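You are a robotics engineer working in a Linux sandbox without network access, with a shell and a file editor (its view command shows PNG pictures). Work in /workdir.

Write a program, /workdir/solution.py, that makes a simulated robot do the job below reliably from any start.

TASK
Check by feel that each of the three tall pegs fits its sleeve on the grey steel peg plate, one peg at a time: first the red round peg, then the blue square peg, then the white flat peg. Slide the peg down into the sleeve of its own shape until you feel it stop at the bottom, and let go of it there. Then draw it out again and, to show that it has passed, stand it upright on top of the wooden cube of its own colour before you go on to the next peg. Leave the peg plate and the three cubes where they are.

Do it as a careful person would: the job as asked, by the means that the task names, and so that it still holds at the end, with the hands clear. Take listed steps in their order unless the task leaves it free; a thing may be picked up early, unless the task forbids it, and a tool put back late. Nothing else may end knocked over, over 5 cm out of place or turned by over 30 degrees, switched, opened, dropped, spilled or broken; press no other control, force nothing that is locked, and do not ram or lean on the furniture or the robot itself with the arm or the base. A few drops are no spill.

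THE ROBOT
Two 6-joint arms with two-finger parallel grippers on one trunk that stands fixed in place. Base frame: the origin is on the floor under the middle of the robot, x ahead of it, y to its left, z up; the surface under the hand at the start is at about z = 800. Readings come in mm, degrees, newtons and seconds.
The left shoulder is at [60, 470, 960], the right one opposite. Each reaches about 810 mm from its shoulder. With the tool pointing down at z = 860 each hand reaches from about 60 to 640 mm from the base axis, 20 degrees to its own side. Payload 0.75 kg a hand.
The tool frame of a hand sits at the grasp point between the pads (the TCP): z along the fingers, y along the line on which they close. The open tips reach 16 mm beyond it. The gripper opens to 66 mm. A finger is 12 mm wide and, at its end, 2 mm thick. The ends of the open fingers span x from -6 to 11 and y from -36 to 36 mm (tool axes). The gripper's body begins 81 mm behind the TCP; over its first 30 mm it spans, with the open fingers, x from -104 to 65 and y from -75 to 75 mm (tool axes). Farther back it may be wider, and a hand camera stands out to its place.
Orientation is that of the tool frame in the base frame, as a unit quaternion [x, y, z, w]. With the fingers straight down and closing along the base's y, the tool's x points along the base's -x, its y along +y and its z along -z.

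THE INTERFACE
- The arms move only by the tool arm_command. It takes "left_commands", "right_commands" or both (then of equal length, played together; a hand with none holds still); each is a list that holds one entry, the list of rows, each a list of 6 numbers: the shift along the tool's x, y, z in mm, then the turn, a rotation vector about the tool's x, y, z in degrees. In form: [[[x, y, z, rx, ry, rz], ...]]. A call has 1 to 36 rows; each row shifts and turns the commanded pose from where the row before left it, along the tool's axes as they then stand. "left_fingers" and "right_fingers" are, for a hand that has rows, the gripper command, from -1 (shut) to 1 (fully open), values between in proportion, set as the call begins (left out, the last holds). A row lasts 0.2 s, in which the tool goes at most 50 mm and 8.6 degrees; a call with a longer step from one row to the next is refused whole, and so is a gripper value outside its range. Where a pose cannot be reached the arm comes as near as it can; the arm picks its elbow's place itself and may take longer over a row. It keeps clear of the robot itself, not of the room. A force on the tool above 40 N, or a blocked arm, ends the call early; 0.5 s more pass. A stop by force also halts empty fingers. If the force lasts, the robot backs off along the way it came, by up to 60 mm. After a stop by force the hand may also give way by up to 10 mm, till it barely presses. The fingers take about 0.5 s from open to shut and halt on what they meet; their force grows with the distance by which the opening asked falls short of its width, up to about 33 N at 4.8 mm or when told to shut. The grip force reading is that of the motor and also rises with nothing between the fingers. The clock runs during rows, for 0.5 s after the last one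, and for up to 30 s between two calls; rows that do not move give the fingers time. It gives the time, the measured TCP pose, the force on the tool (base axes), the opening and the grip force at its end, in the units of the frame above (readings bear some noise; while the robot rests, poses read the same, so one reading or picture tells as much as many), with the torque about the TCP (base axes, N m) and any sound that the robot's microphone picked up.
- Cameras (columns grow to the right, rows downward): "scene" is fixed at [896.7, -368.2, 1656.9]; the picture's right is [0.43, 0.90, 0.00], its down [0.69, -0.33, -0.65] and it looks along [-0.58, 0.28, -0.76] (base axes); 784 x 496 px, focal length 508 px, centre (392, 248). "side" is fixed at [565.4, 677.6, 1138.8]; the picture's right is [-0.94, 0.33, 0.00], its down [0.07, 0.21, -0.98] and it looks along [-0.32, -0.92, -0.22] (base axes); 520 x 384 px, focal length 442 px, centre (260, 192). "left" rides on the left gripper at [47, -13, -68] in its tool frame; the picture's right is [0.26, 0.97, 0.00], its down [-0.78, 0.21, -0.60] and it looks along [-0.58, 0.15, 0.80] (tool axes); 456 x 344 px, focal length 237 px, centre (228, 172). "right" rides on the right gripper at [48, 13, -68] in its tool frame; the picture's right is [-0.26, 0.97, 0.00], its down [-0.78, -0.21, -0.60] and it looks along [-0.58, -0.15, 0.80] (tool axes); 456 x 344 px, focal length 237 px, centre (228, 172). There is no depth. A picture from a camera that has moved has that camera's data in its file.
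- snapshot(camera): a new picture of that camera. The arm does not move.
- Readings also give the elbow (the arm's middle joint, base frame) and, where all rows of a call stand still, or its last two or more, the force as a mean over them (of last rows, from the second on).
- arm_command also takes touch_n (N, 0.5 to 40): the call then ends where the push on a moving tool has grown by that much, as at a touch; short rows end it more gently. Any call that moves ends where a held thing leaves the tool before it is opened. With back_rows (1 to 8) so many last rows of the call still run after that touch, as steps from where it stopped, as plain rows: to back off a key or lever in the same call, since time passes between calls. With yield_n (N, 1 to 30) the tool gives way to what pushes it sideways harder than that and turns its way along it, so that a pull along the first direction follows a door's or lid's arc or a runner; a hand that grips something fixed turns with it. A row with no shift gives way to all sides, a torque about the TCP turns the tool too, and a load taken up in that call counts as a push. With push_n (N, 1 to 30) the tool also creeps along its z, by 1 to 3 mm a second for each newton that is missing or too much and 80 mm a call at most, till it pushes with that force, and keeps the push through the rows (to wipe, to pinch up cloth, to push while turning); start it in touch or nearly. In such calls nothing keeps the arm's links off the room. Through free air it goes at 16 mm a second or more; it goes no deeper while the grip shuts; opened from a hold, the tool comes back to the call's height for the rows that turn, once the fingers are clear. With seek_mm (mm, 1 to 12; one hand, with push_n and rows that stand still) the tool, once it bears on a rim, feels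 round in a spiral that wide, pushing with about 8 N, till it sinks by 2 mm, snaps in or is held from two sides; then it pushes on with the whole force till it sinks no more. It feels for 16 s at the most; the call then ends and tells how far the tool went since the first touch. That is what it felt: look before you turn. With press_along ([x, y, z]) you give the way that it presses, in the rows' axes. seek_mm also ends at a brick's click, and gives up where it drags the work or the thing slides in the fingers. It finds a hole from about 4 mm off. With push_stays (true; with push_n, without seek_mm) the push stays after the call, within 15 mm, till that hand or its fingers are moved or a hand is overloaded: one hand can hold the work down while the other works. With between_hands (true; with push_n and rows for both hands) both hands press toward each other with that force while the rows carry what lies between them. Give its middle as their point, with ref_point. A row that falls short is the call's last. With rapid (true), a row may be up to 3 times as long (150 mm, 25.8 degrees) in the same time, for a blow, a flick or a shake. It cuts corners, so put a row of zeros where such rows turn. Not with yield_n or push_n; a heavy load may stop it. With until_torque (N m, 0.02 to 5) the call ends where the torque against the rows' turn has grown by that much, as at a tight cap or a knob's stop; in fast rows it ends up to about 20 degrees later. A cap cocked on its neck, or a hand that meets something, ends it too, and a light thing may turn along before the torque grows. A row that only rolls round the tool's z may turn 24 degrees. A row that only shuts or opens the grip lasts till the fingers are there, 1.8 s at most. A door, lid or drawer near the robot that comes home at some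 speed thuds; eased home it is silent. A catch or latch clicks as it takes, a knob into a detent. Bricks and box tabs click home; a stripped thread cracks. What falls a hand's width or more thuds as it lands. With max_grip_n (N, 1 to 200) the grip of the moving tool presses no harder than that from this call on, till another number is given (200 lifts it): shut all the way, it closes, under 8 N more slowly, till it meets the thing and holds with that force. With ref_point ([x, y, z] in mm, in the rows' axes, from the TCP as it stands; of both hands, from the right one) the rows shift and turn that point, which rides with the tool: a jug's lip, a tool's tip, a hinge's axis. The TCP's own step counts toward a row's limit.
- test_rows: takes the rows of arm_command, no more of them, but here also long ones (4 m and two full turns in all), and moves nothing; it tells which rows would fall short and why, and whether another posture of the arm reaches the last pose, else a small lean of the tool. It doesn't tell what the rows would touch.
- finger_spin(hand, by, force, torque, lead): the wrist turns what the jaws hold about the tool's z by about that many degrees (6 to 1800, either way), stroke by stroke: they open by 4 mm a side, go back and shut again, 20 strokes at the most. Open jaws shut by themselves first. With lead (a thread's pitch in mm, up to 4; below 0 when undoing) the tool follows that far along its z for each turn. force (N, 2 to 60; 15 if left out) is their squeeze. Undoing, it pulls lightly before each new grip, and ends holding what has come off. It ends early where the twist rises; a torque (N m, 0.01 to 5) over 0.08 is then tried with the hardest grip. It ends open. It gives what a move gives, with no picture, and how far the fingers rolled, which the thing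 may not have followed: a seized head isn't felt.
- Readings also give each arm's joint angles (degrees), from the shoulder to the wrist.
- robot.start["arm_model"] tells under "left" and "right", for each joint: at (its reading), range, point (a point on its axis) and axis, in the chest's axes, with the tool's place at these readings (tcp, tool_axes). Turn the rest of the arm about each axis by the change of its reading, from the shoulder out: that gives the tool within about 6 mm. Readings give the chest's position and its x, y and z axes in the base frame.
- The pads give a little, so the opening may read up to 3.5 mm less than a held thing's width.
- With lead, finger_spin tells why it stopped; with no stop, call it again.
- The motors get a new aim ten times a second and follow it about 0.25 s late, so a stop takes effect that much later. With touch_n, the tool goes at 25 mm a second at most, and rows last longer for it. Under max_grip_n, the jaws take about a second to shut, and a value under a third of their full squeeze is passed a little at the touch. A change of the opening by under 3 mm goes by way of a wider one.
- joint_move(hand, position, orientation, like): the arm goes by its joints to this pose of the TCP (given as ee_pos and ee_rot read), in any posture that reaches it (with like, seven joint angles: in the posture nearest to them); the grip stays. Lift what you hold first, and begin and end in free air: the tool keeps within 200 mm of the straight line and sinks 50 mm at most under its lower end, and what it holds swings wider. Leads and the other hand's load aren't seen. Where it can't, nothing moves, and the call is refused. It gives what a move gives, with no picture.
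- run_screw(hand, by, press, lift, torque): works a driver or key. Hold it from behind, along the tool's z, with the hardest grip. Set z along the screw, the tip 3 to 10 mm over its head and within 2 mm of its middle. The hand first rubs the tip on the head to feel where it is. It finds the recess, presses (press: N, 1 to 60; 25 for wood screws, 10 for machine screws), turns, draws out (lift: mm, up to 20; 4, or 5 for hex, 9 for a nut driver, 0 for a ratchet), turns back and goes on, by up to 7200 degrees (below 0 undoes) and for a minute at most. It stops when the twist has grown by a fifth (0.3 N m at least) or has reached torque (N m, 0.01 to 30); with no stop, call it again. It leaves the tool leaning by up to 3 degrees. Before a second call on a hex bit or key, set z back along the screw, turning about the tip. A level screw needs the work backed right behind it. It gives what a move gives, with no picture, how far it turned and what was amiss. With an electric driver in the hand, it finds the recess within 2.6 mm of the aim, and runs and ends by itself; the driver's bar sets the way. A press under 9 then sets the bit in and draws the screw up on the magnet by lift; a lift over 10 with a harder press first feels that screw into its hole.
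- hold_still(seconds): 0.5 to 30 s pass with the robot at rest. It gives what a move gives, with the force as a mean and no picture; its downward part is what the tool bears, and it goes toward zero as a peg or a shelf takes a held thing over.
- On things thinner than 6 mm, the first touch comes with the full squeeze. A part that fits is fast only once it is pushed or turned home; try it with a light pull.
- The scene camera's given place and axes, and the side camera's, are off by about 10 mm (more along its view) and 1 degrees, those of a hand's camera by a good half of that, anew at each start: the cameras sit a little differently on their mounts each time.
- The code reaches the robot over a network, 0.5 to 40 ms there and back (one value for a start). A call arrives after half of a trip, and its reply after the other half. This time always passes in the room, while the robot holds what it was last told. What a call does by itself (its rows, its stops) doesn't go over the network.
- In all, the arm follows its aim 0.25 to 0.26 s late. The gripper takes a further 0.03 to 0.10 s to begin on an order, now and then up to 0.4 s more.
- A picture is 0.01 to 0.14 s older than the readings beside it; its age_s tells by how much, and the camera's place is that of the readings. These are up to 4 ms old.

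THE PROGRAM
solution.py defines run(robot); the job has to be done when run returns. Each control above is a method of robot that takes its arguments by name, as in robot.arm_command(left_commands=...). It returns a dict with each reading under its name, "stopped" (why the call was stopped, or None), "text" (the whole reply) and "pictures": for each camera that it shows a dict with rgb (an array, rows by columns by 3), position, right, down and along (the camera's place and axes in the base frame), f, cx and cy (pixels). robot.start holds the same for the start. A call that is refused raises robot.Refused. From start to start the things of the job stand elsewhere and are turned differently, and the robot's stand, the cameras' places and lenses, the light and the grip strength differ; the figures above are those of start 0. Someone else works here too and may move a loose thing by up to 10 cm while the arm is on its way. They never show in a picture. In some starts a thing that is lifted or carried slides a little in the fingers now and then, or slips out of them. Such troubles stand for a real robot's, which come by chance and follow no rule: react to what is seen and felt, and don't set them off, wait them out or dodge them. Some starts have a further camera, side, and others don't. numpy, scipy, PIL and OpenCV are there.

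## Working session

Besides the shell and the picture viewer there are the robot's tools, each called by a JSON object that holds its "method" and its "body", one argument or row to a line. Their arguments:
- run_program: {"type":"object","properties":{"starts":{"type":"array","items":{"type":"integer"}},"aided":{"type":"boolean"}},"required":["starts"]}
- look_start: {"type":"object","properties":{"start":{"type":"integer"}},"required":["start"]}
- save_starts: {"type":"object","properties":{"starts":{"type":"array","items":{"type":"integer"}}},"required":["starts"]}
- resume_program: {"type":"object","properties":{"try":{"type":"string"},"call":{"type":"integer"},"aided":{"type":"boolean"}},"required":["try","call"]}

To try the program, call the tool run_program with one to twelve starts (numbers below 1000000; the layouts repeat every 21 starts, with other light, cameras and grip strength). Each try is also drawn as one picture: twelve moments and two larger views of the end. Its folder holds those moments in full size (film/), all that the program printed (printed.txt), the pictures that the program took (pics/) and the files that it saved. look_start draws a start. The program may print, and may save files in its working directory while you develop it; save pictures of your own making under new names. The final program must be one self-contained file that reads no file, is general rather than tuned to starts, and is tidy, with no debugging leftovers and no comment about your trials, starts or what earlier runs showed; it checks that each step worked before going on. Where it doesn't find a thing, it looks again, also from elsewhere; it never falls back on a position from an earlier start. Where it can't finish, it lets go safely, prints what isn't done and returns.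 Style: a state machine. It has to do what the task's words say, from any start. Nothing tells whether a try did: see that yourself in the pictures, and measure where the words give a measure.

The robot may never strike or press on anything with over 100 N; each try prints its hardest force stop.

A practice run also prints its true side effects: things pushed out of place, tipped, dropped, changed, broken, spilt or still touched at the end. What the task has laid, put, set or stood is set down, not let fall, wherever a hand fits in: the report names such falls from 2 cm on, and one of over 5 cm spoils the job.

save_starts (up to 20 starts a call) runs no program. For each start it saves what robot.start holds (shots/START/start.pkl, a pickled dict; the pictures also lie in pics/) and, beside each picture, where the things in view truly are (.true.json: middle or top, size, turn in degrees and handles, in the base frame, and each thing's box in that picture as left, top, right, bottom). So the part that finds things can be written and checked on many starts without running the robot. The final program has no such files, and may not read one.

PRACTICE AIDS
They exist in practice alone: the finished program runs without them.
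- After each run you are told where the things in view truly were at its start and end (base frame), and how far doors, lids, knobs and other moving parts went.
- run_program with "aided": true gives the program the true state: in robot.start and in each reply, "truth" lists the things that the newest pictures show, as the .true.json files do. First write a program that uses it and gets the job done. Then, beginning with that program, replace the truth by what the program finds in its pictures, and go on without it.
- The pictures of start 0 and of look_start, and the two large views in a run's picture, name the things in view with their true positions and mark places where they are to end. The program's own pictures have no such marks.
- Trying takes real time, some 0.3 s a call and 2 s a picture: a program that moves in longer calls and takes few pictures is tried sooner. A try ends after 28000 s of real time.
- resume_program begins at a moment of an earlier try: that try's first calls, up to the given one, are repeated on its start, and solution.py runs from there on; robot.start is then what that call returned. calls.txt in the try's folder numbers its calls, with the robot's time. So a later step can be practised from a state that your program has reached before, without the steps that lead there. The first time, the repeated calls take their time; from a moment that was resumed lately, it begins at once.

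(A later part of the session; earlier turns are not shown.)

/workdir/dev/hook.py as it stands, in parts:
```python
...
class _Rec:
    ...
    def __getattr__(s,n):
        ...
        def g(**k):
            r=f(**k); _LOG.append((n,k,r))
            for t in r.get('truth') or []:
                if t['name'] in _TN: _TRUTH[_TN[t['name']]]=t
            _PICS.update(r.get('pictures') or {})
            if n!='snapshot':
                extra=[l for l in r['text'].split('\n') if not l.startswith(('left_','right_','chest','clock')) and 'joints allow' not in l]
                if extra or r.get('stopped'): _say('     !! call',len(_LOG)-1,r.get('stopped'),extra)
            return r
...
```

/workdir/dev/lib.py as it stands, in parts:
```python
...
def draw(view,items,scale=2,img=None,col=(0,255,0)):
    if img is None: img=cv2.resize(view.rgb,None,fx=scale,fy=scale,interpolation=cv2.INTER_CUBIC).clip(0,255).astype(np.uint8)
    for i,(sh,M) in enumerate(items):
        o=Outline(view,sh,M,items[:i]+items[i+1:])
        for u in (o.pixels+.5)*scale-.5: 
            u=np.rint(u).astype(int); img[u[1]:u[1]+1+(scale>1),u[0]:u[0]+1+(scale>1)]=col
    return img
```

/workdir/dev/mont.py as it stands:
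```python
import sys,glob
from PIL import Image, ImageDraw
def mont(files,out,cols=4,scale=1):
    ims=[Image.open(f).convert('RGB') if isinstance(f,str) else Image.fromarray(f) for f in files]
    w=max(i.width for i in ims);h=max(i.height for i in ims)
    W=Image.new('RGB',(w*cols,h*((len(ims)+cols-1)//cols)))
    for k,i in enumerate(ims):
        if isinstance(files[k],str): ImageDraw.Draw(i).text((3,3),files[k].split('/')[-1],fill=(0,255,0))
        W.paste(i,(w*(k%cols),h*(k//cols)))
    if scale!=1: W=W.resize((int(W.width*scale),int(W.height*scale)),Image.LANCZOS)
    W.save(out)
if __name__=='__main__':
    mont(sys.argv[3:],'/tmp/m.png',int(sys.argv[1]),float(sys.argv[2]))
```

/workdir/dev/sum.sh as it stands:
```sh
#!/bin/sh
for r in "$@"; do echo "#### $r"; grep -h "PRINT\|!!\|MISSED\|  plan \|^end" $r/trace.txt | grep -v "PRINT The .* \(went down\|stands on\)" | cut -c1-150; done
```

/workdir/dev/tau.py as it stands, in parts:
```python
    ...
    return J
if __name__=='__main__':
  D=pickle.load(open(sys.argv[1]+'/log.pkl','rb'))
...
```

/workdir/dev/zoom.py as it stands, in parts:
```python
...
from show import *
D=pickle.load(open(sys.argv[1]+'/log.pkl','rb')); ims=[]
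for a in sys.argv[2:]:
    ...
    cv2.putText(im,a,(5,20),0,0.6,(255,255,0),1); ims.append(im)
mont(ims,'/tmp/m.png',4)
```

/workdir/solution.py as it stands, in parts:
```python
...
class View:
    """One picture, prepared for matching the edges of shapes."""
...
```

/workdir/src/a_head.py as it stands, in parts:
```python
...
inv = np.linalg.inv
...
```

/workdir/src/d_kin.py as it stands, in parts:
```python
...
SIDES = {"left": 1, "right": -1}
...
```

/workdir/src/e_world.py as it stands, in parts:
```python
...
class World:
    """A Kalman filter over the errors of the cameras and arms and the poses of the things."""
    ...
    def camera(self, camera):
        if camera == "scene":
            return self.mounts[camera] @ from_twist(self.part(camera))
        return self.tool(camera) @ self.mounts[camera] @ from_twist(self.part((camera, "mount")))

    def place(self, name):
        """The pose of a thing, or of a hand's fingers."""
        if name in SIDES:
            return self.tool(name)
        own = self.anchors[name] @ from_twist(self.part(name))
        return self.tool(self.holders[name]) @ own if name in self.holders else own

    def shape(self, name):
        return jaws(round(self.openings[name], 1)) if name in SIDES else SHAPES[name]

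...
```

```bash
cd /workdir; dev/sum.sh runs/006*; df -h . | tail -1; du -sh runs
```

```text
#### runs/006_start0
   plan right tilt 7 w 21 base plate cost 0.1 seat [ 341.1 -152.5  850.4]
PRINT The red peg stopped 25 mm above its seat.
   plan right tilt 7 w 21 base plate cost 0.5 seat [ 340.7 -152.6  850.4]
   look#11 3s MISSED ['red peg'] plate [28.9 -4.1  0.1] ['0.75/0.80'] | red cube [33.9 -8.   0.5] ['0.78/0.79'] | blue cube [32.3 -8.5  0.5] ['0.78/0.
   look#12 4s MISSED ['red peg'] plate [28.2 -3.9  0.1] ['0.67/0.71'] | red cube [32.8 -7.6  0.5] ['1.03/1.10'] | blue cube [31.4 -8.1  0.5] ['0.68/0.
   look#13 4s MISSED ['red peg'] plate [27.8 -3.9  0.1] ['0.60/0.65'] | red cube [32.2 -7.4  0.5] ['0.99/1.07'] | blue cube [30.9 -7.9  0.5] ['1.02/1.
   look#14 3s MISSED ['red peg'] plate [27.6 -4.   0.1] ['0.71/0.82'] | red cube [31.8 -7.2  0.5] ['1.05/1.13'] | blue cube [30.5 -7.7  0.5] ['0.69/0.
   look#15 2s MISSED ['red peg'] plate [27.4 -4.   0.1] ['0.68/0.78'] | red cube [31.4 -6.9  0.5] ['0.68/0.75'] | blue cube [30.2 -7.5  0.5] ['0.68/0.
   look#16 3s MISSED ['red peg'] plate [26.9 -3.9  0.1] ['0.35/0.39'] | red cube [31.1 -7.2  0.5] ['1.15/1.22'] | blue cube [29.8 -7.8  0.5] ['1.05/1.
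   look#17 3s MISSED ['red peg'] plate [26.5 -4.   0.1] ['0.60/0.65'] | red cube [30.4 -6.9  0.5] ['1.01/1.08'] | blue cube [29.2 -7.4  0.5] ['1.04/1.
   look#18 3s MISSED ['red peg'] plate [26.1 -4.   0.1] ['0.60/0.65'] | red cube [29.5 -6.4  0.5] ['0.95/1.03'] | blue cube [28.6 -6.9  0.5] ['0.74/0.
   look#19 3s MISSED ['red peg'] plate [25.6 -4.3  0.1] ['0.59/0.64'] | red cube [28.5 -6.   0.5] ['0.86/0.91'] | blue cube [27.8 -6.5  0.5] ['0.74/0.
   look#20 3s MISSED ['red peg'] plate [25.3 -4.2  0.1] ['0.52/0.61'] | red cube [28.3 -5.8  0.5] ['0.70/0.75'] | blue cube [27.6 -6.3  0.5] ['1.01/1.
   look#21 3s MISSED ['red peg'] plate [25.2 -4.5  0.2] ['0.71/0.82'] | red cube [28.2 -5.7  0.5] ['0.89/0.94'] | blue cube [27.5 -6.2  0.5] ['1.08/1.
   plan right tilt 7 w 21 base plate cost 0.2 seat [ 335.7 -152.9  850.6]
   look#23 2s MISSED ['red peg'] plate [23.8 -3.8  0.2] ['0.64/0.77'] | red cube [26.9 -5.2  0.5] ['0.39/0.40'] | blue cube [26.1 -5.8  0.5] ['0.39/0.
   look#24 3s MISSED ['red peg'] plate [23.8 -3.8  0.2] ['0.68/0.82'] | red cube [26.8 -5.2  0.5] ['0.69/0.75'] | blue cube [26.1 -5.7  0.5] ['0.68/0.
   look#25 3s MISSED ['red peg'] plate [23.7 -3.8  0.2] ['0.67/0.75'] | red cube [26.8 -5.2  0.5] ['0.99/1.07'] | blue cube [26.1 -5.7  0.5] ['1.03/1.
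   look#26 3s MISSED ['red peg'] plate [23.7 -3.9  0.2] ['0.77/0.92'] | red cube [26.8 -5.2  0.5] ['1.06/1.13'] | blue cube [26.1 -5.6  0.5] ['0.68/0.
   look#27 3s MISSED ['red peg'] plate [23.7 -3.9  0.2] ['0.73/0.86'] | red cube [26.8 -5.1  0.5] ['0.69/0.75'] | blue cube [26.1 -5.6  0.5] ['0.69/0.
   look#28 3s MISSED ['red peg'] plate [23.6 -3.9  0.2] ['0.41/0.49'] | red cube [26.8 -5.2  0.5] ['1.16/1.22'] | blue cube [26.  -5.8  0.5] ['1.06/1.
   look#29 4s MISSED ['red peg'] plate [23.3 -3.9  0.2] ['0.66/0.73'] | red cube [26.5 -5.   0.5] ['1.01/1.07'] | blue cube [25.7 -5.5  0.5] ['1.03/1.
   look#30 3s MISSED ['red peg'] plate [23.3 -3.8  0.2] ['0.59/0.64'] | red cube [26.3 -4.9  0.5] ['0.92/0.98'] | blue cube [25.7 -5.5  0.5] ['0.72/0.
   look#31 3s MISSED ['red peg'] plate [23.2 -3.8  0.2] ['0.59/0.64'] | red cube [26.  -4.8  0.5] ['0.83/0.88'] | blue cube [25.4 -5.3  0.5] ['0.72/0.
   look#32 4s MISSED ['red peg'] plate [23.2 -3.8  0.2] ['0.51/0.61'] | red cube [26.  -4.7  0.5] ['0.70/0.75'] | blue cube [25.4 -5.3  0.5] ['1.01/1.
   look#33 3s MISSED ['red peg'] plate [23.1 -4.   0.2] ['0.70/0.80'] | red cube [26.  -4.7  0.5] ['0.88/0.93'] | blue cube [25.4 -5.2  0.5] ['1.08/1.
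   look#34 3s MISSED ['red peg'] plate [23.1 -3.9  0.2] ['0.40/0.48'] | red cube [26.  -4.7  0.5] ['0.70/0.75'] | blue cube [25.4 -5.3  0.5] ['0.68/0.
   look#35 3s MISSED ['red peg'] plate [23.1 -3.8  0.2] ['0.62/0.77'] | red cube [26.  -4.7  0.5] ['0.69/0.75'] | blue cube [25.4 -5.2  0.5] ['0.68/0.
   plan right tilt 7 w 21 base plate cost 0.3 seat [ 334.1 -152.7  850.7]
   look#37 3s MISSED ['red peg'] plate [22.3 -3.5  0.3] ['0.64/0.77'] | red cube [25.2 -4.4  0.5] ['0.40/0.40'] | blue cube [24.5 -5.   0.5] ['0.39/0.
   look#38 4s MISSED ['red peg'] plate [22.3 -3.5  0.3] ['0.68/0.81'] | red cube [25.2 -4.4  0.5] ['0.66/0.85'] | blue cube [24.6 -4.9  0.5] ['0.69/0.
   look#39 4s MISSED ['red peg'] plate [22.3 -3.5  0.3] ['0.64/0.73'] | red cube [25.2 -4.4  0.5] ['1.00/1.06'] | blue cube [24.6 -4.9  0.5] ['1.02/1.
   look#40 4s MISSED ['red peg'] plate [22.3 -3.6  0.3] ['0.77/0.91'] | red cube [25.2 -4.5  0.5] ['1.08/1.13'] | blue cube [24.6 -4.9  0.6] ['0.63/0.
   look#41 3s MISSED ['red peg'] plate [22.3 -3.6  0.3] ['0.73/0.85'] | red cube [25.2 -4.4  0.5] ['0.70/0.75'] | blue cube [24.6 -4.9  0.6] ['0.68/0.
   plan right tilt 7 w 21 base plate cost 0.3 seat [ 333.5 -152.4  850.7]
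   look#43 3s MISSED ['red peg'] plate [21.6 -3.3  0.3] ['0.65/0.77'] | red cube [24.5 -4.3  0.5] ['0.40/0.40'] | blue cube [23.8 -4.8  0.6] ['0.39/0.
   look#44 4s MISSED ['red peg'] plate [21.6 -3.3  0.3] ['0.68/0.82'] | red cube [24.5 -4.2  0.5] ['0.70/0.75'] | blue cube [23.8 -4.8  0.6] ['0.68/0.
   look#45 4s MISSED ['red peg'] plate [21.5 -3.3  0.3] ['0.66/0.74'] | red cube [24.5 -4.2  0.5] ['0.99/1.06'] | blue cube [23.8 -4.7  0.6] ['1.03/1.
   look#46 4s MISSED ['red peg'] plate [21.5 -3.4  0.3] ['0.77/0.91'] | red cube [24.5 -4.3  0.5] ['1.08/1.13'] | blue cube [23.8 -4.7  0.6] ['0.64/0.
   look#47 3s MISSED ['red peg'] plate [21.5 -3.4  0.3] ['0.72/0.84'] | red cube [24.5 -4.2  0.5] ['0.71/0.75'] | blue cube [23.8 -4.7  0.6] ['0.68/0.
   look#48 4s MISSED ['red peg'] plate [21.5 -3.4  0.3] ['0.40/0.48'] | red cube [24.5 -4.3  0.5] ['1.16/1.22'] | blue cube [23.8 -4.8  0.6] ['1.06/1.
   look#49 4s MISSED ['red peg'] plate [21.4 -3.3  0.3] ['0.59/0.64'] | red cube [24.4 -4.2  0.5] ['1.01/1.07'] | blue cube [23.7 -4.8  0.6] ['1.04/1.
   look#50 4s MISSED ['red peg'] plate [21.4 -3.2  0.3] ['0.59/0.63'] | red cube [24.3 -4.2  0.5] ['0.94/0.98'] | blue cube [23.7 -4.7  0.6] ['0.72/0.
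   look#51 4s MISSED ['red peg'] plate [21.4 -3.3  0.3] ['0.59/0.63'] | red cube [24.1 -4.1  0.5] ['0.83/0.87'] | blue cube [23.6 -4.6  0.6] ['0.73/0.
   look#52 4s MISSED ['red peg'] plate [21.4 -3.3  0.3] ['0.51/0.59'] | red cube [24.2 -4.   0.5] ['0.70/0.75'] | blue cube [23.6 -4.6  0.6] ['1.00/1.
   look#53 4s MISSED ['red peg'] plate [21.4 -3.4  0.3] ['0.70/0.79'] | red cube [24.2 -4.   0.5] ['0.89/0.93'] | blue cube [23.6 -4.6  0.6] ['1.08/1.
   look#54 20s MISSED ['red peg'] plate [21.3 -3.4  0.3] ['0.40/0.48'] | red cube [24.2 -4.   0.5] ['0.70/0.75'] | blue cube [23.6 -4.6  0.6] ['0.68/0
   look#55 3s MISSED ['red peg'] plate [21.3 -3.3  0.3] ['0.62/0.75'] | red cube [24.2 -4.   0.5] ['0.70/0.75'] | blue cube [23.6 -4.5  0.6] ['0.68/0.
   look#56 3s MISSED ['red peg'] plate [20.9 -3.3  0.3] ['0.41/0.48'] | red cube [23.9 -4.   0.5] ['0.70/0.75'] | blue cube [23.2 -4.6  0.6] ['0.67/0.
   look#57 3s MISSED ['red peg'] plate [20.8 -3.2  0.3] ['0.33/0.41'] | red cube [23.8 -4.1  0.5] ['0.69/0.75'] | blue cube [23.2 -4.6  0.6] ['0.69/0.
PRINT The red peg is nowhere to be seen.
PRINT Not done: the red peg was not tried in its sleeve.
PRINT Not done: the red peg is not on the red cube.
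PRINT Not done: the blue peg was not tried in its sleeve.
PRINT Not done: the blue peg is not on the blue cube.
PRINT Not done: the white peg was not tried in its sleeve.
PRINT Not done: the white peg is not on the white cube.
end calls 255 cpu 228
#### runs/006_start1
   plan left tilt 7 w 21 base plate cost 0.1 seat [259.3  21.5 850.5]
   plan left tilt -0 w 21 base red cube cost 0.0 seat [494.9 304.7 882.5]
   plan right tilt 15 w 25 base plate cost 0.4 seat [330.7  25.1 850.4]
   plan left tilt 45 w 25 base blue cube cost 1.9 seat [583.2  54.1 882.5]
   plan right tilt 23 w 41 base plate cost 1.2 seat [400.   25.9 850.2]
   plan right tilt 38 w 41 base white cube cost 1.2 seat [514.5 -10.6 882.5]
end calls 208 cpu 74
#### runs/006_start2
   plan left tilt 7 w 21 base plate cost 0.1 seat [250.1 -21.7 850.5]
PRINT The red peg stopped 25 mm above its seat.
   plan left tilt 8 w 21 base plate cost 0.2 seat [251.  -23.8 850.5]
PRINT The red peg stopped 26 mm above its seat.
   plan left tilt 7 w 21 base plate cost 0.2 seat [250.9 -23.7 850.5]
PRINT The red peg stopped 26 mm above its seat.
   plan left tilt 8 w 21 base plate cost 0.1 seat [250.9 -23.8 850.5]
PRINT The red peg stopped 25 mm above its seat.
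   plan left tilt 12 w 21 base plate cost 0.2 seat [250.8 -23.9 850.5]
PRINT The red peg stopped 25 mm above its seat.
   plan left tilt 14 w 21 base plate cost 0.3 seat [250.7 -23.9 850.4]
PRINT The red peg stopped 26 mm above its seat.
   plan left tilt 15 w 21 base plate cost 0.4 seat [250.9 -24.1 850.5]
PRINT The red peg stopped 26 mm above its seat.
   plan left tilt 18 w 21 base plate cost 0.6 seat [251.1 -24.3 850.5]
PRINT The red peg stopped 26 mm above its seat.
   plan left tilt 20 w 21 base plate cost 0.8 seat [251.  -24.4 850.5]
PRINT The red peg stopped 26 mm above its seat.
   plan left tilt 22 w 21 base plate cost 1.1 seat [251.1 -24.3 850.5]
   plan left tilt 15 w 21 base red cube cost 0.1 seat [375.  149.4 882.5]
   plan right tilt 7 w 25 base plate cost 0.1 seat [321.  -24.3 850.4]
   plan right tilt 45 w 25 base blue cube cost 2.7 seat [585.    2.7 882.4]
   look#55 11s MISSED ['blue cube'] plate [-8.3 11.  -0.1] ['0.00/0.00'] | red cube [-8.6 12.8  0.6] ['-0.06/0.17', '-0.06/0.17', '-0.06/0.17'] | blue
   plan right tilt 43 w 25 base blue cube cost 2.8 seat [585.    2.6 882.5]
   look#57 10s MISSED ['blue cube'] plate [-8.3 11.  -0.1] ['0.00/0.00'] | red cube [-8.4 12.5  0.6] ['-0.05/0.13'] | blue cube [-6.  11.6  0.5] ['0.0
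   plan right tilt 43 w 25 base blue cube cost 3.0 seat [585.    2.7 882.5]
   look#59 10s MISSED ['blue cube'] plate [-8.3 11.  -0.2] ['0.00/0.00'] | red cube [-8.3 12.4  0.6] ['-0.04/0.11'] | blue cube [-6.  11.6  0.5] ['0.0
   plan right tilt 38 w 25 base None cost 6.5 seat [300.   75.  837.5]
   plan right tilt 45 w 25 base blue cube cost 2.7 seat [585.2   2.6 882.5]
   look#67 10s MISSED ['blue cube'] plate [-8.1 10.9 -0.2] ['0.00/0.00'] | red cube [-8.3 12.1  0.6] ['-0.05/0.15', '-0.05/0.15', '-0.05/0.15'] | blue
   plan right tilt 44 w 25 base blue cube cost 2.8 seat [585.2   2.8 882.5]
   look#69 10s MISSED ['blue cube'] plate [-8.1 10.9 -0.2] ['0.00/0.00'] | red cube [-8.3 12.1  0.6] ['-0.05/0.13'] | blue cube [-5.8 11.7  0.5] ['0.0
   plan right tilt 44 w 25 base blue cube cost 2.8 seat [585.2   2.6 882.5]
   look#71 13s MISSED ['blue cube'] plate [-8.1 10.9 -0.2] ['0.00/0.00'] | red cube [-8.3 12.1  0.6] ['-0.05/0.13'] | blue cube [-5.8 11.6  0.5] ['0.0
   plan right tilt 44 w 25 base blue cube cost 2.8 seat [585.3   2.8 882.5]
   look#73 14s MISSED ['blue cube'] plate [-8.1 10.9 -0.2] ['0.00/0.00'] | red cube [-8.3 12.1  0.6] ['-0.05/0.13'] | blue cube [-5.8 11.8  0.5] ['0.0
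   plan right tilt 44 w 25 base blue cube cost 2.8 seat [585.3   3.  882.5]
   look#75 14s MISSED ['blue cube'] plate [-8.1 10.9 -0.2] ['0.00/0.00'] | red cube [-8.4 12.2  0.6] ['-0.05/0.13'] | blue cube [-5.7 11.9  0.5] ['0.0
   plan right tilt 44 w 25 base blue cube cost 2.8 seat [585.3   3.  882.5]
   look#77 13s MISSED ['blue cube'] plate [-8.1 10.9 -0.2] ['0.00/0.00'] | red cube [-8.4 12.2  0.6] ['-0.05/0.13'] | blue cube [-5.7 12.   0.5] ['0.0
   plan right tilt 43 w 25 base blue cube cost 3.0 seat [585.4   3.  882.5]
   look#79 13s MISSED ['blue cube'] plate [-8.1 10.9 -0.2] ['0.00/0.00'] | red cube [-8.4 12.2  0.7] ['0.00/0.00'] | blue cube [-5.6 12.   0.5] ['0.00
   plan right tilt 38 w 25 base None cost 6.6 seat [300.   74.9 837.5]
   plan right tilt 45 w 25 base blue cube cost 2.7 seat [585.3   3.  882.5]
   look#87 12s MISSED ['blue cube'] plate [-8.  10.9 -0.1] ['0.00/0.00'] | red cube [-8.5 12.2  0.7] ['-0.05/0.15', '-0.05/0.15', '-0.05/0.15'] | blue
   plan right tilt 45 w 25 base blue cube cost 2.8 seat [585.4   3.1 882.5]
   look#89 13s MISSED ['blue cube'] plate [-8.  10.9 -0.1] ['0.00/0.00'] | red cube [-8.5 12.2  0.7] ['-0.05/0.13'] | blue cube [-5.6 12.1  0.5] ['0.0
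PRINT Not done: the blue peg is not on the blue cube.
PRINT Not done: the white peg was not tried in its sleeve.
PRINT Not done: the white peg is not on the white cube.
end calls 417 cpu 452
#### runs/006_start3
   plan left tilt 7 w 21 base plate cost 0.1 seat [354.7 137.  850.6]
   plan left tilt -0 w 21 base red cube cost 0.0 seat [480.2 267.6 882.5]
   look#7 2s MISSED ['red peg'] plate [43.1 -6.7  0. ] ['0.75/0.84'] | red cube [45.8 -6.4  0.5] ['0.55/0.57'] | blue cube [44.9 -9.9  0.5] ['0.42/0.4
   look#8 3s MISSED ['red peg'] plate [42.8 -6.6  0. ] ['0.75/0.82'] | red cube [45.6 -6.4  0.5] ['0.79/0.87'] | blue cube [ 44.4 -10.1   0.5] ['1.18/
   look#9 3s MISSED ['red peg'] plate [42.4 -6.6  0. ] ['0.50/0.63'] | red cube [45.1 -6.2  0.5] ['0.77/0.85'] | blue cube [44.2 -9.9  0.5] ['1.12/1.1
   look#10 3s MISSED ['red peg'] plate [42.2 -6.6  0.1] ['0.45/0.56'] | red cube [44.8 -6.3  0.5] ['0.78/0.85'] | blue cube [44.  -9.8  0.5] ['1.11/1.
   look#11 3s MISSED ['red peg'] plate [41.7 -6.7  0.1] ['0.36/0.41'] | red cube [43.7 -6.   0.5] ['0.66/0.72'] | blue cube [43.9 -9.3  0.5] ['0.77/0.
   plan left tilt 7 w 21 base red cube cost 0.0 seat [477.8 267.9 882.5]
   look#13 3s MISSED ['red peg'] plate [41.2 -6.8  0.1] ['0.60/0.75'] | red cube [43.6 -6.2  0.5] ['0.83/0.90'] | blue cube [43.7 -9.3  0.5] ['0.43/0.
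   plan left tilt 7 w 21 base red cube cost 0.0 seat [476.9 268.4 882.5]
   look#16 3s MISSED ['red peg'] plate [40.2 -6.3  0. ] ['0.57/0.85'] | red cube [42.6 -5.7  0.5] ['0.39/0.41'] | blue cube [42.9 -8.8  0.4] ['0.84/0.
   plan left tilt 7 w 21 base red cube cost 0.0 seat [476.7 268.5 882.4]
   look#19 2s MISSED ['red peg'] plate [40.1 -6.2  0. ] ['0.53/0.79'] | red cube [42.4 -5.6  0.4] ['0.39/0.41'] | blue cube [42.8 -8.8  0.4] ['0.83/0.
   plan left tilt 7 w 21 base red cube cost 0.0 seat [476.5 268.6 882.4]
   look#22 2s MISSED ['red peg'] plate [40.  -6.2  0. ] ['0.53/0.77'] | red cube [42.3 -5.6  0.4] ['0.39/0.41'] | blue cube [42.7 -8.7  0.4] ['0.83/0.
   plan left tilt 7 w 21 base red cube cost 0.0 seat [476.5 268.6 882.4]
   look#25 3s MISSED ['red peg'] plate [39.9 -6.2 -0. ] ['0.54/0.77'] | red cube [42.3 -5.6  0.4] ['0.39/0.41'] | blue cube [42.7 -8.7  0.4] ['0.83/0.
   plan left tilt 7 w 21 base red cube cost 0.0 seat [476.5 268.6 882.4]
   look#28 2s MISSED ['red peg'] plate [39.8 -6.2 -0. ] ['0.53/0.77'] | red cube [42.2 -5.5  0.4] ['0.39/0.41'] | blue cube [42.7 -8.7  0.4] ['0.84/0.
   plan left tilt 7 w 21 base red cube cost 0.0 seat [476.4 268.7 882.4]
   look#31 2s MISSED ['red peg'] plate [39.7 -6.1 -0. ] ['0.53/0.77'] | red cube [42.2 -5.5  0.4] ['0.39/0.41'] | blue cube [42.7 -8.7  0.4] ['0.83/0.
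   plan left tilt 7 w 21 base red cube cost 0.0 seat [476.4 268.7 882.4]
   look#34 3s MISSED ['red peg'] plate [39.8 -6.1 -0. ] ['0.54/0.77'] | red cube [42.1 -5.5  0.4] ['0.39/0.41'] | blue cube [42.6 -8.7  0.4] ['0.82/0.
< truncated lines 145-200 >
... -1.4  0.3] ['0.37/0.44'] | red cube [11.6 -0.8  0.4] ['0.92/1.00'] | blue cube [10.4 -0.5  0.4] ['0.21/0.
   look#43 4s MISSED ['red peg'] plate [ 9.9 -1.4  0.3] ['0.47/0.59'] | red cube [11.6 -0.8  0.4] ['0.99/1.04'] | blue cube [10.4 -0.5  0.4] ['0.97/1.
   look#44 3s MISSED ['red peg'] plate [ 9.9 -1.4  0.3] ['0.38/0.44'] | red cube [11.7 -0.9  0.4] ['1.07/1.11'] | blue cube [10.4 -0.5  0.4] ['0.96/1.
   look#45 3s MISSED ['red peg'] plate [ 9.9 -1.3  0.3] ['0.38/0.44'] | red cube [11.7 -0.9  0.4] ['0.65/0.67'] | blue cube [10.4 -0.5  0.4] ['0.57/0.
   look#46 4s MISSED ['red peg'] plate [ 9.9 -1.3  0.3] ['0.54/0.62'] | red cube [11.8 -1.1  0.4] ['1.02/1.09'] | blue cube [10.6 -0.6  0.4] ['1.12/1.
   look#47 3s MISSED ['red peg'] plate [ 9.9 -1.4  0.3] ['0.41/0.45'] | red cube [11.9 -1.3  0.4] ['0.71/0.74'] | blue cube [10.6 -0.6  0.4] ['0.76/0.
   look#48 3s MISSED ['red peg'] plate [ 9.8 -1.6  0.3] ['0.41/0.45'] | red cube [12.  -1.6  0.4] ['0.70/0.74'] | blue cube [10.7 -0.8  0.4] ['0.76/0.
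   look#49 3s MISSED ['red peg'] plate [ 9.8 -1.6  0.3] ['0.41/0.45'] | red cube [12.  -1.6  0.4] ['1.00/1.05'] | blue cube [10.8 -0.7  0.4] ['0.76/0.
   look#50 3s MISSED ['red peg'] plate [ 9.8 -1.6  0.3] ['0.40/0.45'] | red cube [12.1 -1.6  0.4] ['0.70/0.74'] | blue cube [10.7 -0.7  0.4] ['0.76/0.
   look#51 2s MISSED ['red peg'] plate [ 9.8 -1.7  0.4] ['0.41/0.45'] | red cube [12.1 -1.6  0.4] ['0.70/0.74'] | blue cube [10.8 -0.7  0.4] ['0.76/0.
PRINT The red peg is nowhere to be seen.
PRINT Not done: the red peg was not tried in its sleeve.
PRINT Not done: the red peg is not on the red cube.
PRINT Not done: the blue peg was not tried in its sleeve.
PRINT Not done: the blue peg is not on the blue cube.
PRINT Not done: the white peg was not tried in its sleeve.
PRINT Not done: the white peg is not on the white cube.
end calls 249 cpu 160
#### runs/006_start6
   plan left tilt 53 w 21 base None cost 5.4 seat [400.   59.4 837.5]
     !! call 7 stopped in row 16 (left hand): the force on the tool passed its limit at 43 N (the readings are from after the stop); the commanded pos
PRINT approach: the left arm stopped: stopped in row 16 (left hand): the force on the tool passed its limit at 43 N (the readings are from after the s
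     !! call 8 None ['stops so far: 1, the hardest at 43 N']
     !! call 9 None ['stops so far: 1, the hardest at 43 N']
     !! call 10 None ['stops so far: 1, the hardest at 43 N']
   plan left tilt 15 w 21 base plate cost 0.4 seat [333.7 -37.7 850.4]
     !! call 14 None ['stops so far: 1, the hardest at 43 N']
     !! call 15 None ['stops so far: 1, the hardest at 43 N']
   plan left tilt 15 w 21 base plate cost 0.4 seat [333.4 -36.6 850.4]
     !! call 18 None ['stops so far: 1, the hardest at 43 N']
     !! call 19 None ['stops so far: 1, the hardest at 43 N']
     !! call 22 None ['stops so far: 1, the hardest at 43 N']
     !! call 23 None ['stops so far: 1, the hardest at 43 N']
   plan left tilt 15 w 21 base plate cost 0.5 seat [332.5 -41.3 850.3]
     !! call 26 None ['stops so far: 1, the hardest at 43 N']
     !! call 27 None ['stops so far: 1, the hardest at 43 N']
     !! call 30 None ['stops so far: 1, the hardest at 43 N']
     !! call 33 None ['stops so far: 1, the hardest at 43 N']
     !! call 34 None ['stops so far: 1, the hardest at 43 N']
     !! call 35 None ['stops so far: 1, the hardest at 43 N']
     !! call 36 None ['stops so far: 1, the hardest at 43 N']
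     !! call 39 None ['stops so far: 1, the hardest at 43 N']
     !! call 42 None ['stops so far: 1, the hardest at 43 N']
     !! call 45 None ['stops so far: 1, the hardest at 43 N']
     !! call 48 None ['stops so far: 1, the hardest at 43 N']
     !! call 49 None ['stops so far: 1, the hardest at 43 N']
     !! call 50 None ['stops so far: 1, the hardest at 43 N']
     !! call 51 None ['stops so far: 1, the hardest at 43 N']
     !! call 52 None ['stops so far: 1, the hardest at 43 N']
PRINT The red peg stopped 25 mm above its seat.
     !! call 53 None ['stops so far: 1, the hardest at 43 N']
   plan left tilt 15 w 21 base plate cost 0.7 seat [332.4 -43.3 850.2]
     !! call 54 None ['stops so far: 1, the hardest at 43 N']
     !! call 57 None ['stops so far: 1, the hardest at 43 N']
     !! call 60 None ['stops so far: 1, the hardest at 43 N']
     !! call 63 None ['stops so far: 1, the hardest at 43 N']
     !! call 66 None ['stops so far: 1, the hardest at 43 N']
     !! call 67 None ['stops so far: 1, the hardest at 43 N']
     !! call 68 None ['stops so far: 1, the hardest at 43 N']
PRINT The red peg stopped 25 mm above its seat.
     !! call 69 None ['stops so far: 1, the hardest at 43 N']
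   plan left tilt 20 w 21 base plate cost 0.9 seat [332.3 -43.4 850.2]
     !! call 70 None ['stops so far: 1, the hardest at 43 N']
     !! call 73 None ['stops so far: 1, the hardest at 43 N']
     !! call 76 None ['stops so far: 1, the hardest at 43 N']
     !! call 79 None ['stops so far: 1, the hardest at 43 N']
     !! call 82 None ['stops so far: 1, the hardest at 43 N']
     !! call 83 None ['stops so far: 1, the hardest at 43 N']
     !! call 84 None ['stops so far: 1, the hardest at 43 N']
     !! call 85 None ['stops so far: 1, the hardest at 43 N']
     !! call 86 None ['stops so far: 1, the hardest at 43 N']
     !! call 87 None ['stops so far: 1, the hardest at 43 N']
     !! call 88 None ['stops so far: 1, the hardest at 43 N']
     !! call 89 None ['stops so far: 1, the hardest at 43 N']
     !! call 90 None ['stops so far: 1, the hardest at 43 N']
     !! call 91 None ['stops so far: 1, the hardest at 43 N']
     !! call 92 None ['stops so far: 1, the hardest at 43 N']
     !! call 93 None ['stops so far: 1, the hardest at 43 N']
     !! call 94 None ['stops so far: 1, the hardest at 43 N']
   plan left tilt 23 w 21 base red cube cost 0.4 seat [603.7 188.1 882.5]
     !! call 97 None ['stops so far: 1, the hardest at 43 N']
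     !! call 98 None ['stops so far: 1, the hardest at 43 N']
     !! call 101 None ['stops so far: 1, the hardest at 43 N']
     !! call 104 None ['stops so far: 1, the hardest at 43 N']
     !! call 105 None ['stops so far: 1, the hardest at 43 N']
     !! call 106 None ['stops so far: 1, the hardest at 43 N']
     !! call 107 None ['stops so far: 1, the hardest at 43 N']
     !! call 108 None ['stops so far: 1, the hardest at 43 N']
     !! call 109 None ['stops so far: 1, the hardest at 43 N']
     !! call 112 None ['stops so far: 1, the hardest at 43 N']
     !! call 115 None ['stops so far: 1, the hardest at 43 N']
     !! call 118 None ['stops so far: 1, the hardest at 43 N']
     !! call 119 None ['stops so far: 1, the hardest at 43 N']
     !! call 120 None ['stops so far: 1, the hardest at 43 N']
     !! call 121 None ['stops so far: 1, the hardest at 43 N']
     !! call 122 None ['stops so far: 1, the hardest at 43 N']
     !! call 123 None ['stops so far: 1, the hardest at 43 N']
     !! call 124 None ['stops so far: 1, the hardest at 43 N']
     !! call 125 None ['stops so far: 1, the hardest at 43 N']
     !! call 128 None ['stops so far: 1, the hardest at 43 N']
   plan right tilt 7 w 25 base plate cost 0.1 seat [401.9 -44.2 850.5]
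     !! call 129 None ['stops so far: 1, the hardest at 43 N']
     !! call 130 None ['stops so far: 1, the hardest at 43 N']
     !! call 133 None ['stops so far: 1, the hardest at 43 N']
     !! call 136 None ['stops so far: 1, the hardest at 43 N']
     !! call 137 None ['stops so far: 1, the hardest at 43 N']
     !! call 138 None ['stops so far: 1, the hardest at 43 N']
     !! call 139 None ['stops so far: 1, the hardest at 43 N']
     !! call 140 None ['stops so far: 1, the hardest at 43 N']
     !! call 141 None ['stops so far: 1, the hardest at 43 N']
     !! call 142 None ['stops so far: 1, the hardest at 43 N']
     !! call 143 None ['stops so far: 1, the hardest at 43 N']
     !! call 146 None ['stops so far: 1, the hardest at 43 N']
     !! call 149 None ['stops so far: 1, the hardest at 43 N']
     !! call 152 None ['stops so far: 1, the hardest at 43 N']
     !! call 155 None ['stops so far: 1, the hardest at 43 N']
     !! call 156 None ['stops so far: 1, the hardest at 43 N']
     !! call 157 None ['stops so far: 1, the hardest at 43 N']
     !! call 158 None ['stops so far: 1, the hardest at 43 N']
     !! call 159 None ['stops so far: 1, the hardest at 43 N']
     !! call 160 None ['stops so far: 1, the hardest at 43 N']
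     !! call 161 None ['stops so far: 1, the hardest at 43 N']
     !! call 162 None ['stops so far: 1, the hardest at 43 N']
     !! call 163 None ['stops so far: 1, the hardest at 43 N']
     !! call 164 None ['stops so far: 1, the hardest at 43 N']
     !! call 165 None ['stops so far: 1, the hardest at 43 N']
     !! call 166 None ['stops so far: 1, the hardest at 43 N']
   plan right tilt 38 w 25 base blue cube cost 1.6 seat [576.1 -10.2 882.4]
     !! call 169 None ['stops so far: 1, the hardest at 43 N']
     !! call 170 None ['stops so far: 1, the hardest at 43 N']
     !! call 173 None ['stops so far: 1, the hardest at 43 N']
     !! call 176 None ['stops so far: 1, the hardest at 43 N']
     !! call 177 None ['stops so far: 1, the hardest at 43 N']
     !! call 178 None ['stops so far: 1, the hardest at 43 N']
     !! call 179 None ['stops so far: 1, the hardest at 43 N']
     !! call 182 None ['stops so far: 1, the hardest at 43 N']
     !! call 185 None ['stops so far: 1, the hardest at 43 N']
     !! call 188 None ['stops so far: 1, the hardest at 43 N']
     !! call 189 None ['stops so far: 1, the hardest at 43 N']
     !! call 190 None ['stops so far: 1, the hardest at 43 N']
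     !! call 191 None ['stops so far: 1, the hardest at 43 N']
     !! call 192 None ['stops so far: 1, the hardest at 43 N']
   plan right tilt 15 w 41 base plate cost 0.5 seat [470.8 -44.5 851.2]
     !! call 195 None ['stops so far: 1, the hardest at 43 N']
     !! call 196 None ['stops so far: 1, the hardest at 43 N']
     !! call 199 None ['stops so far: 1, the hardest at 43 N']
     !! call 202 None ['stops so far: 1, the hardest at 43 N']
     !! call 203 None ['stops so far: 1, the hardest at 43 N']
     !! call 204 None ['stops so far: 1, the hardest at 43 N']
     !! call 205 None ['stops so far: 1, the hardest at 43 N']
     !! call 206 None ['stops so far: 1, the hardest at 43 N']
     !! call 207 None ['stops so far: 1, the hardest at 43 N']
     !! call 208 None ['stops so far: 1, the hardest at 43 N']
     !! call 211 None ['stops so far: 1, the hardest at 43 N']
     !! call 214 None ['stops so far: 1, the hardest at 43 N']
     !! call 217 None ['stops so far: 1, the hardest at 43 N']
     !! call 220 None ['stops so far: 1, the hardest at 43 N']
     !! call 221 None ['stops so far: 1, the hardest at 43 N']
     !! call 222 None ['stops so far: 1, the hardest at 43 N']
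     !! call 223 None ['stops so far: 1, the hardest at 43 N']
     !! call 224 None ['stops so far: 1, the hardest at 43 N']
     !! call 225 None ['stops so far: 1, the hardest at 43 N']
     !! call 226 None ['stops so far: 1, the hardest at 43 N']
     !! call 227 None ['stops so far: 1, the hardest at 43 N']
     !! call 228 None ['stops so far: 1, the hardest at 43 N']
     !! call 229 None ['stops so far: 1, the hardest at 43 N']
     !! call 230 None ['stops so far: 1, the hardest at 43 N']
     !! call 231 None ['stops so far: 1, the hardest at 43 N']
   plan right tilt 30 w 15 base white cube cost 1.0 seat [ 646.2 -162.9  882.5]
     !! call 234 None ['stops so far: 1, the hardest at 43 N']
     !! call 235 None ['stops so far: 1, the hardest at 43 N']
     !! call 238 None ['stops so far: 1, the hardest at 43 N']
     !! call 241 None ['stops so far: 1, the hardest at 43 N']
     !! call 242 None ['stops so far: 1, the hardest at 43 N']
     !! call 243 None ['stops so far: 1, the hardest at 43 N']
     !! call 244 None ['stops so far: 1, the hardest at 43 N']
     !! call 245 None ['stops so far: 1, the hardest at 43 N']
     !! call 246 None ['stops so far: 1, the hardest at 43 N']
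     !! call 249 None ['stops so far: 1, the hardest at 43 N']
     !! call 252 None ['stops so far: 1, the hardest at 43 N']
     !! call 255 None ['stops so far: 1, the hardest at 43 N']
     !! call 256 None ['stops so far: 1, the hardest at 43 N']
     !! call 257 None ['stops so far: 1, the hardest at 43 N']
     !! call 258 None ['stops so far: 1, the hardest at 43 N']
     !! call 259 None ['stops so far: 1, the hardest at 43 N']
     !! call 260 None ['stops so far: 1, the hardest at 43 N']
     !! call 263 None ['stops so far: 1, the hardest at 43 N']
   plan left tilt 23 w 21 base red cube cost 0.4 seat [600.8 189.5 882.5]
     !! call 267 None ['stops so far: 1, the hardest at 43 N']
     !! call 268 None ['stops so far: 1, the hardest at 43 N']
     !! call 271 None ['stops so far: 1, the hardest at 43 N']
     !! call 272 None ['stops so far: 1, the hardest at 43 N']
     !! call 273 None ['stops so far: 1, the hardest at 43 N']
     !! call 276 None ['stops so far: 1, the hardest at 43 N']
     !! call 277 None ['stops so far: 1, the hardest at 43 N']
     !! call 278 None ['stops so far: 1, the hardest at 43 N']
     !! call 279 None ['stops so far: 1, the hardest at 43 N']
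     !! call 282 None ['stops so far: 1, the hardest at 43 N']
     !! call 285 None ['stops so far: 1, the hardest at 43 N']
     !! call 288 None ['stops so far: 1, the hardest at 43 N']
     !! call 291 None ['stops so far: 1, the hardest at 43 N']
     !! call 292 None ['stops so far: 1, the hardest at 43 N']
     !! call 293 None ['stops so far: 1, the hardest at 43 N']
     !! call 294 None ['stops so far: 1, the hardest at 43 N']
     !! call 295 None ['stops so far: 1, the hardest at 43 N']
     !! call 296 None ['stops so far: 1, the hardest at 43 N']
     !! call 297 None ['stops so far: 1, the hardest at 43 N']
     !! call 298 None ['stops so far: 1, the hardest at 43 N']
     !! call 301 None ['stops so far: 1, the hardest at 43 N']
end calls 305 cpu 165
#### runs/006_start7
   plan left tilt 15 w 21 base plate cost 0.4 seat [330.8 -32.2 850.5]
PRINT The red peg stopped 26 mm above its seat.
   plan left tilt 15 w 21 base plate cost 0.3 seat [328.6 -35.7 850.6]
   plan left tilt 45 w 21 base red cube cost 3.0 seat [681.7 107.5 882.5]
   plan right tilt 7 w 25 base plate cost 0.2 seat [396.7 -36.6 850.5]
PRINT The blue peg stopped 25 mm above its seat.
   plan right tilt 7 w 25 base plate cost 0.1 seat [396.4 -36.5 850.5]
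   plan right tilt 45 w 25 base blue cube cost 2.3 seat [645.1 -73.8 882.5]
   plan right tilt 15 w 41 base plate cost 1.1 seat [466.  -35.4 850.3]
   plan right tilt 15 w 41 base plate cost 1.2 seat [466.1 -35.4 850.4]
   plan right tilt 23 w 41 base white cube cost 0.6 seat [ 607.8 -215.   882.4]
end calls 252 cpu 105
/dev/vda        252G  3.1G   79G   4% /
1.6G	runs
```

```bash
cd /workdir && export OMP_NUM_THREADS=1 && sed -i "s/and 'joints allow' not in l\]/and 'joints allow' not in l and 'stops so far' not in l]/" dev/hook.py && cat > dev/sum.sh <<'E'
#!/bin/sh
for r in "$@"; do echo "#### $r $(tail -1 $r/trace.txt)"; grep -h "PRINT\|!!\|MISSED" $r/trace.txt | grep -v "PRINT The .* \(went down\|stands on\)\|stops so far" | sed 's/\(MISSED [^]]*]\).*/\1/' | cut -c1-150 | head -${N:-8}; done
E
cat > dev/show.py <<'E'
import sys; sys.path.insert(0,'dev')
from lib import *
def world_of(v):
    w=World.__new__(World); vars(w).update(copy.deepcopy(v)); return w
if __name__=='__main__':
  ims=[]
  for a in sys.argv[1:]:
    if a.startswith('runs'): D=pickle.load(open(a+'/log.pkl','rb')); continue
    k=int(a.rstrip('slra')); L=D['looks'][k]; w=world_of(L['after'])
    cams=[c for c in L['pics'] if a[-1]=='a' or (c[0]==a[-1] if a[-1] in 'slr' else c!='scene')]
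    for c in cams:
        v=View(L['pics'][c]); back=inv(w.camera(c))
        im=draw(v,[(w.shape(n),back@w.place(n)) for n in (*w.anchors,*SIDES)],1.4 if c!='scene' else 0.82)
        cv2.putText(im,'%s %s'%(a,c),(5,20),0,0.6,(255,255,0),1); ims.append(im)
  mont(ims,'/tmp/m.png',min(3,len(ims)))
E
python3 dev/show.py runs/006_start3 0a 7 8l 16l runs/006_start6 0a
```

```text
(no output)
```

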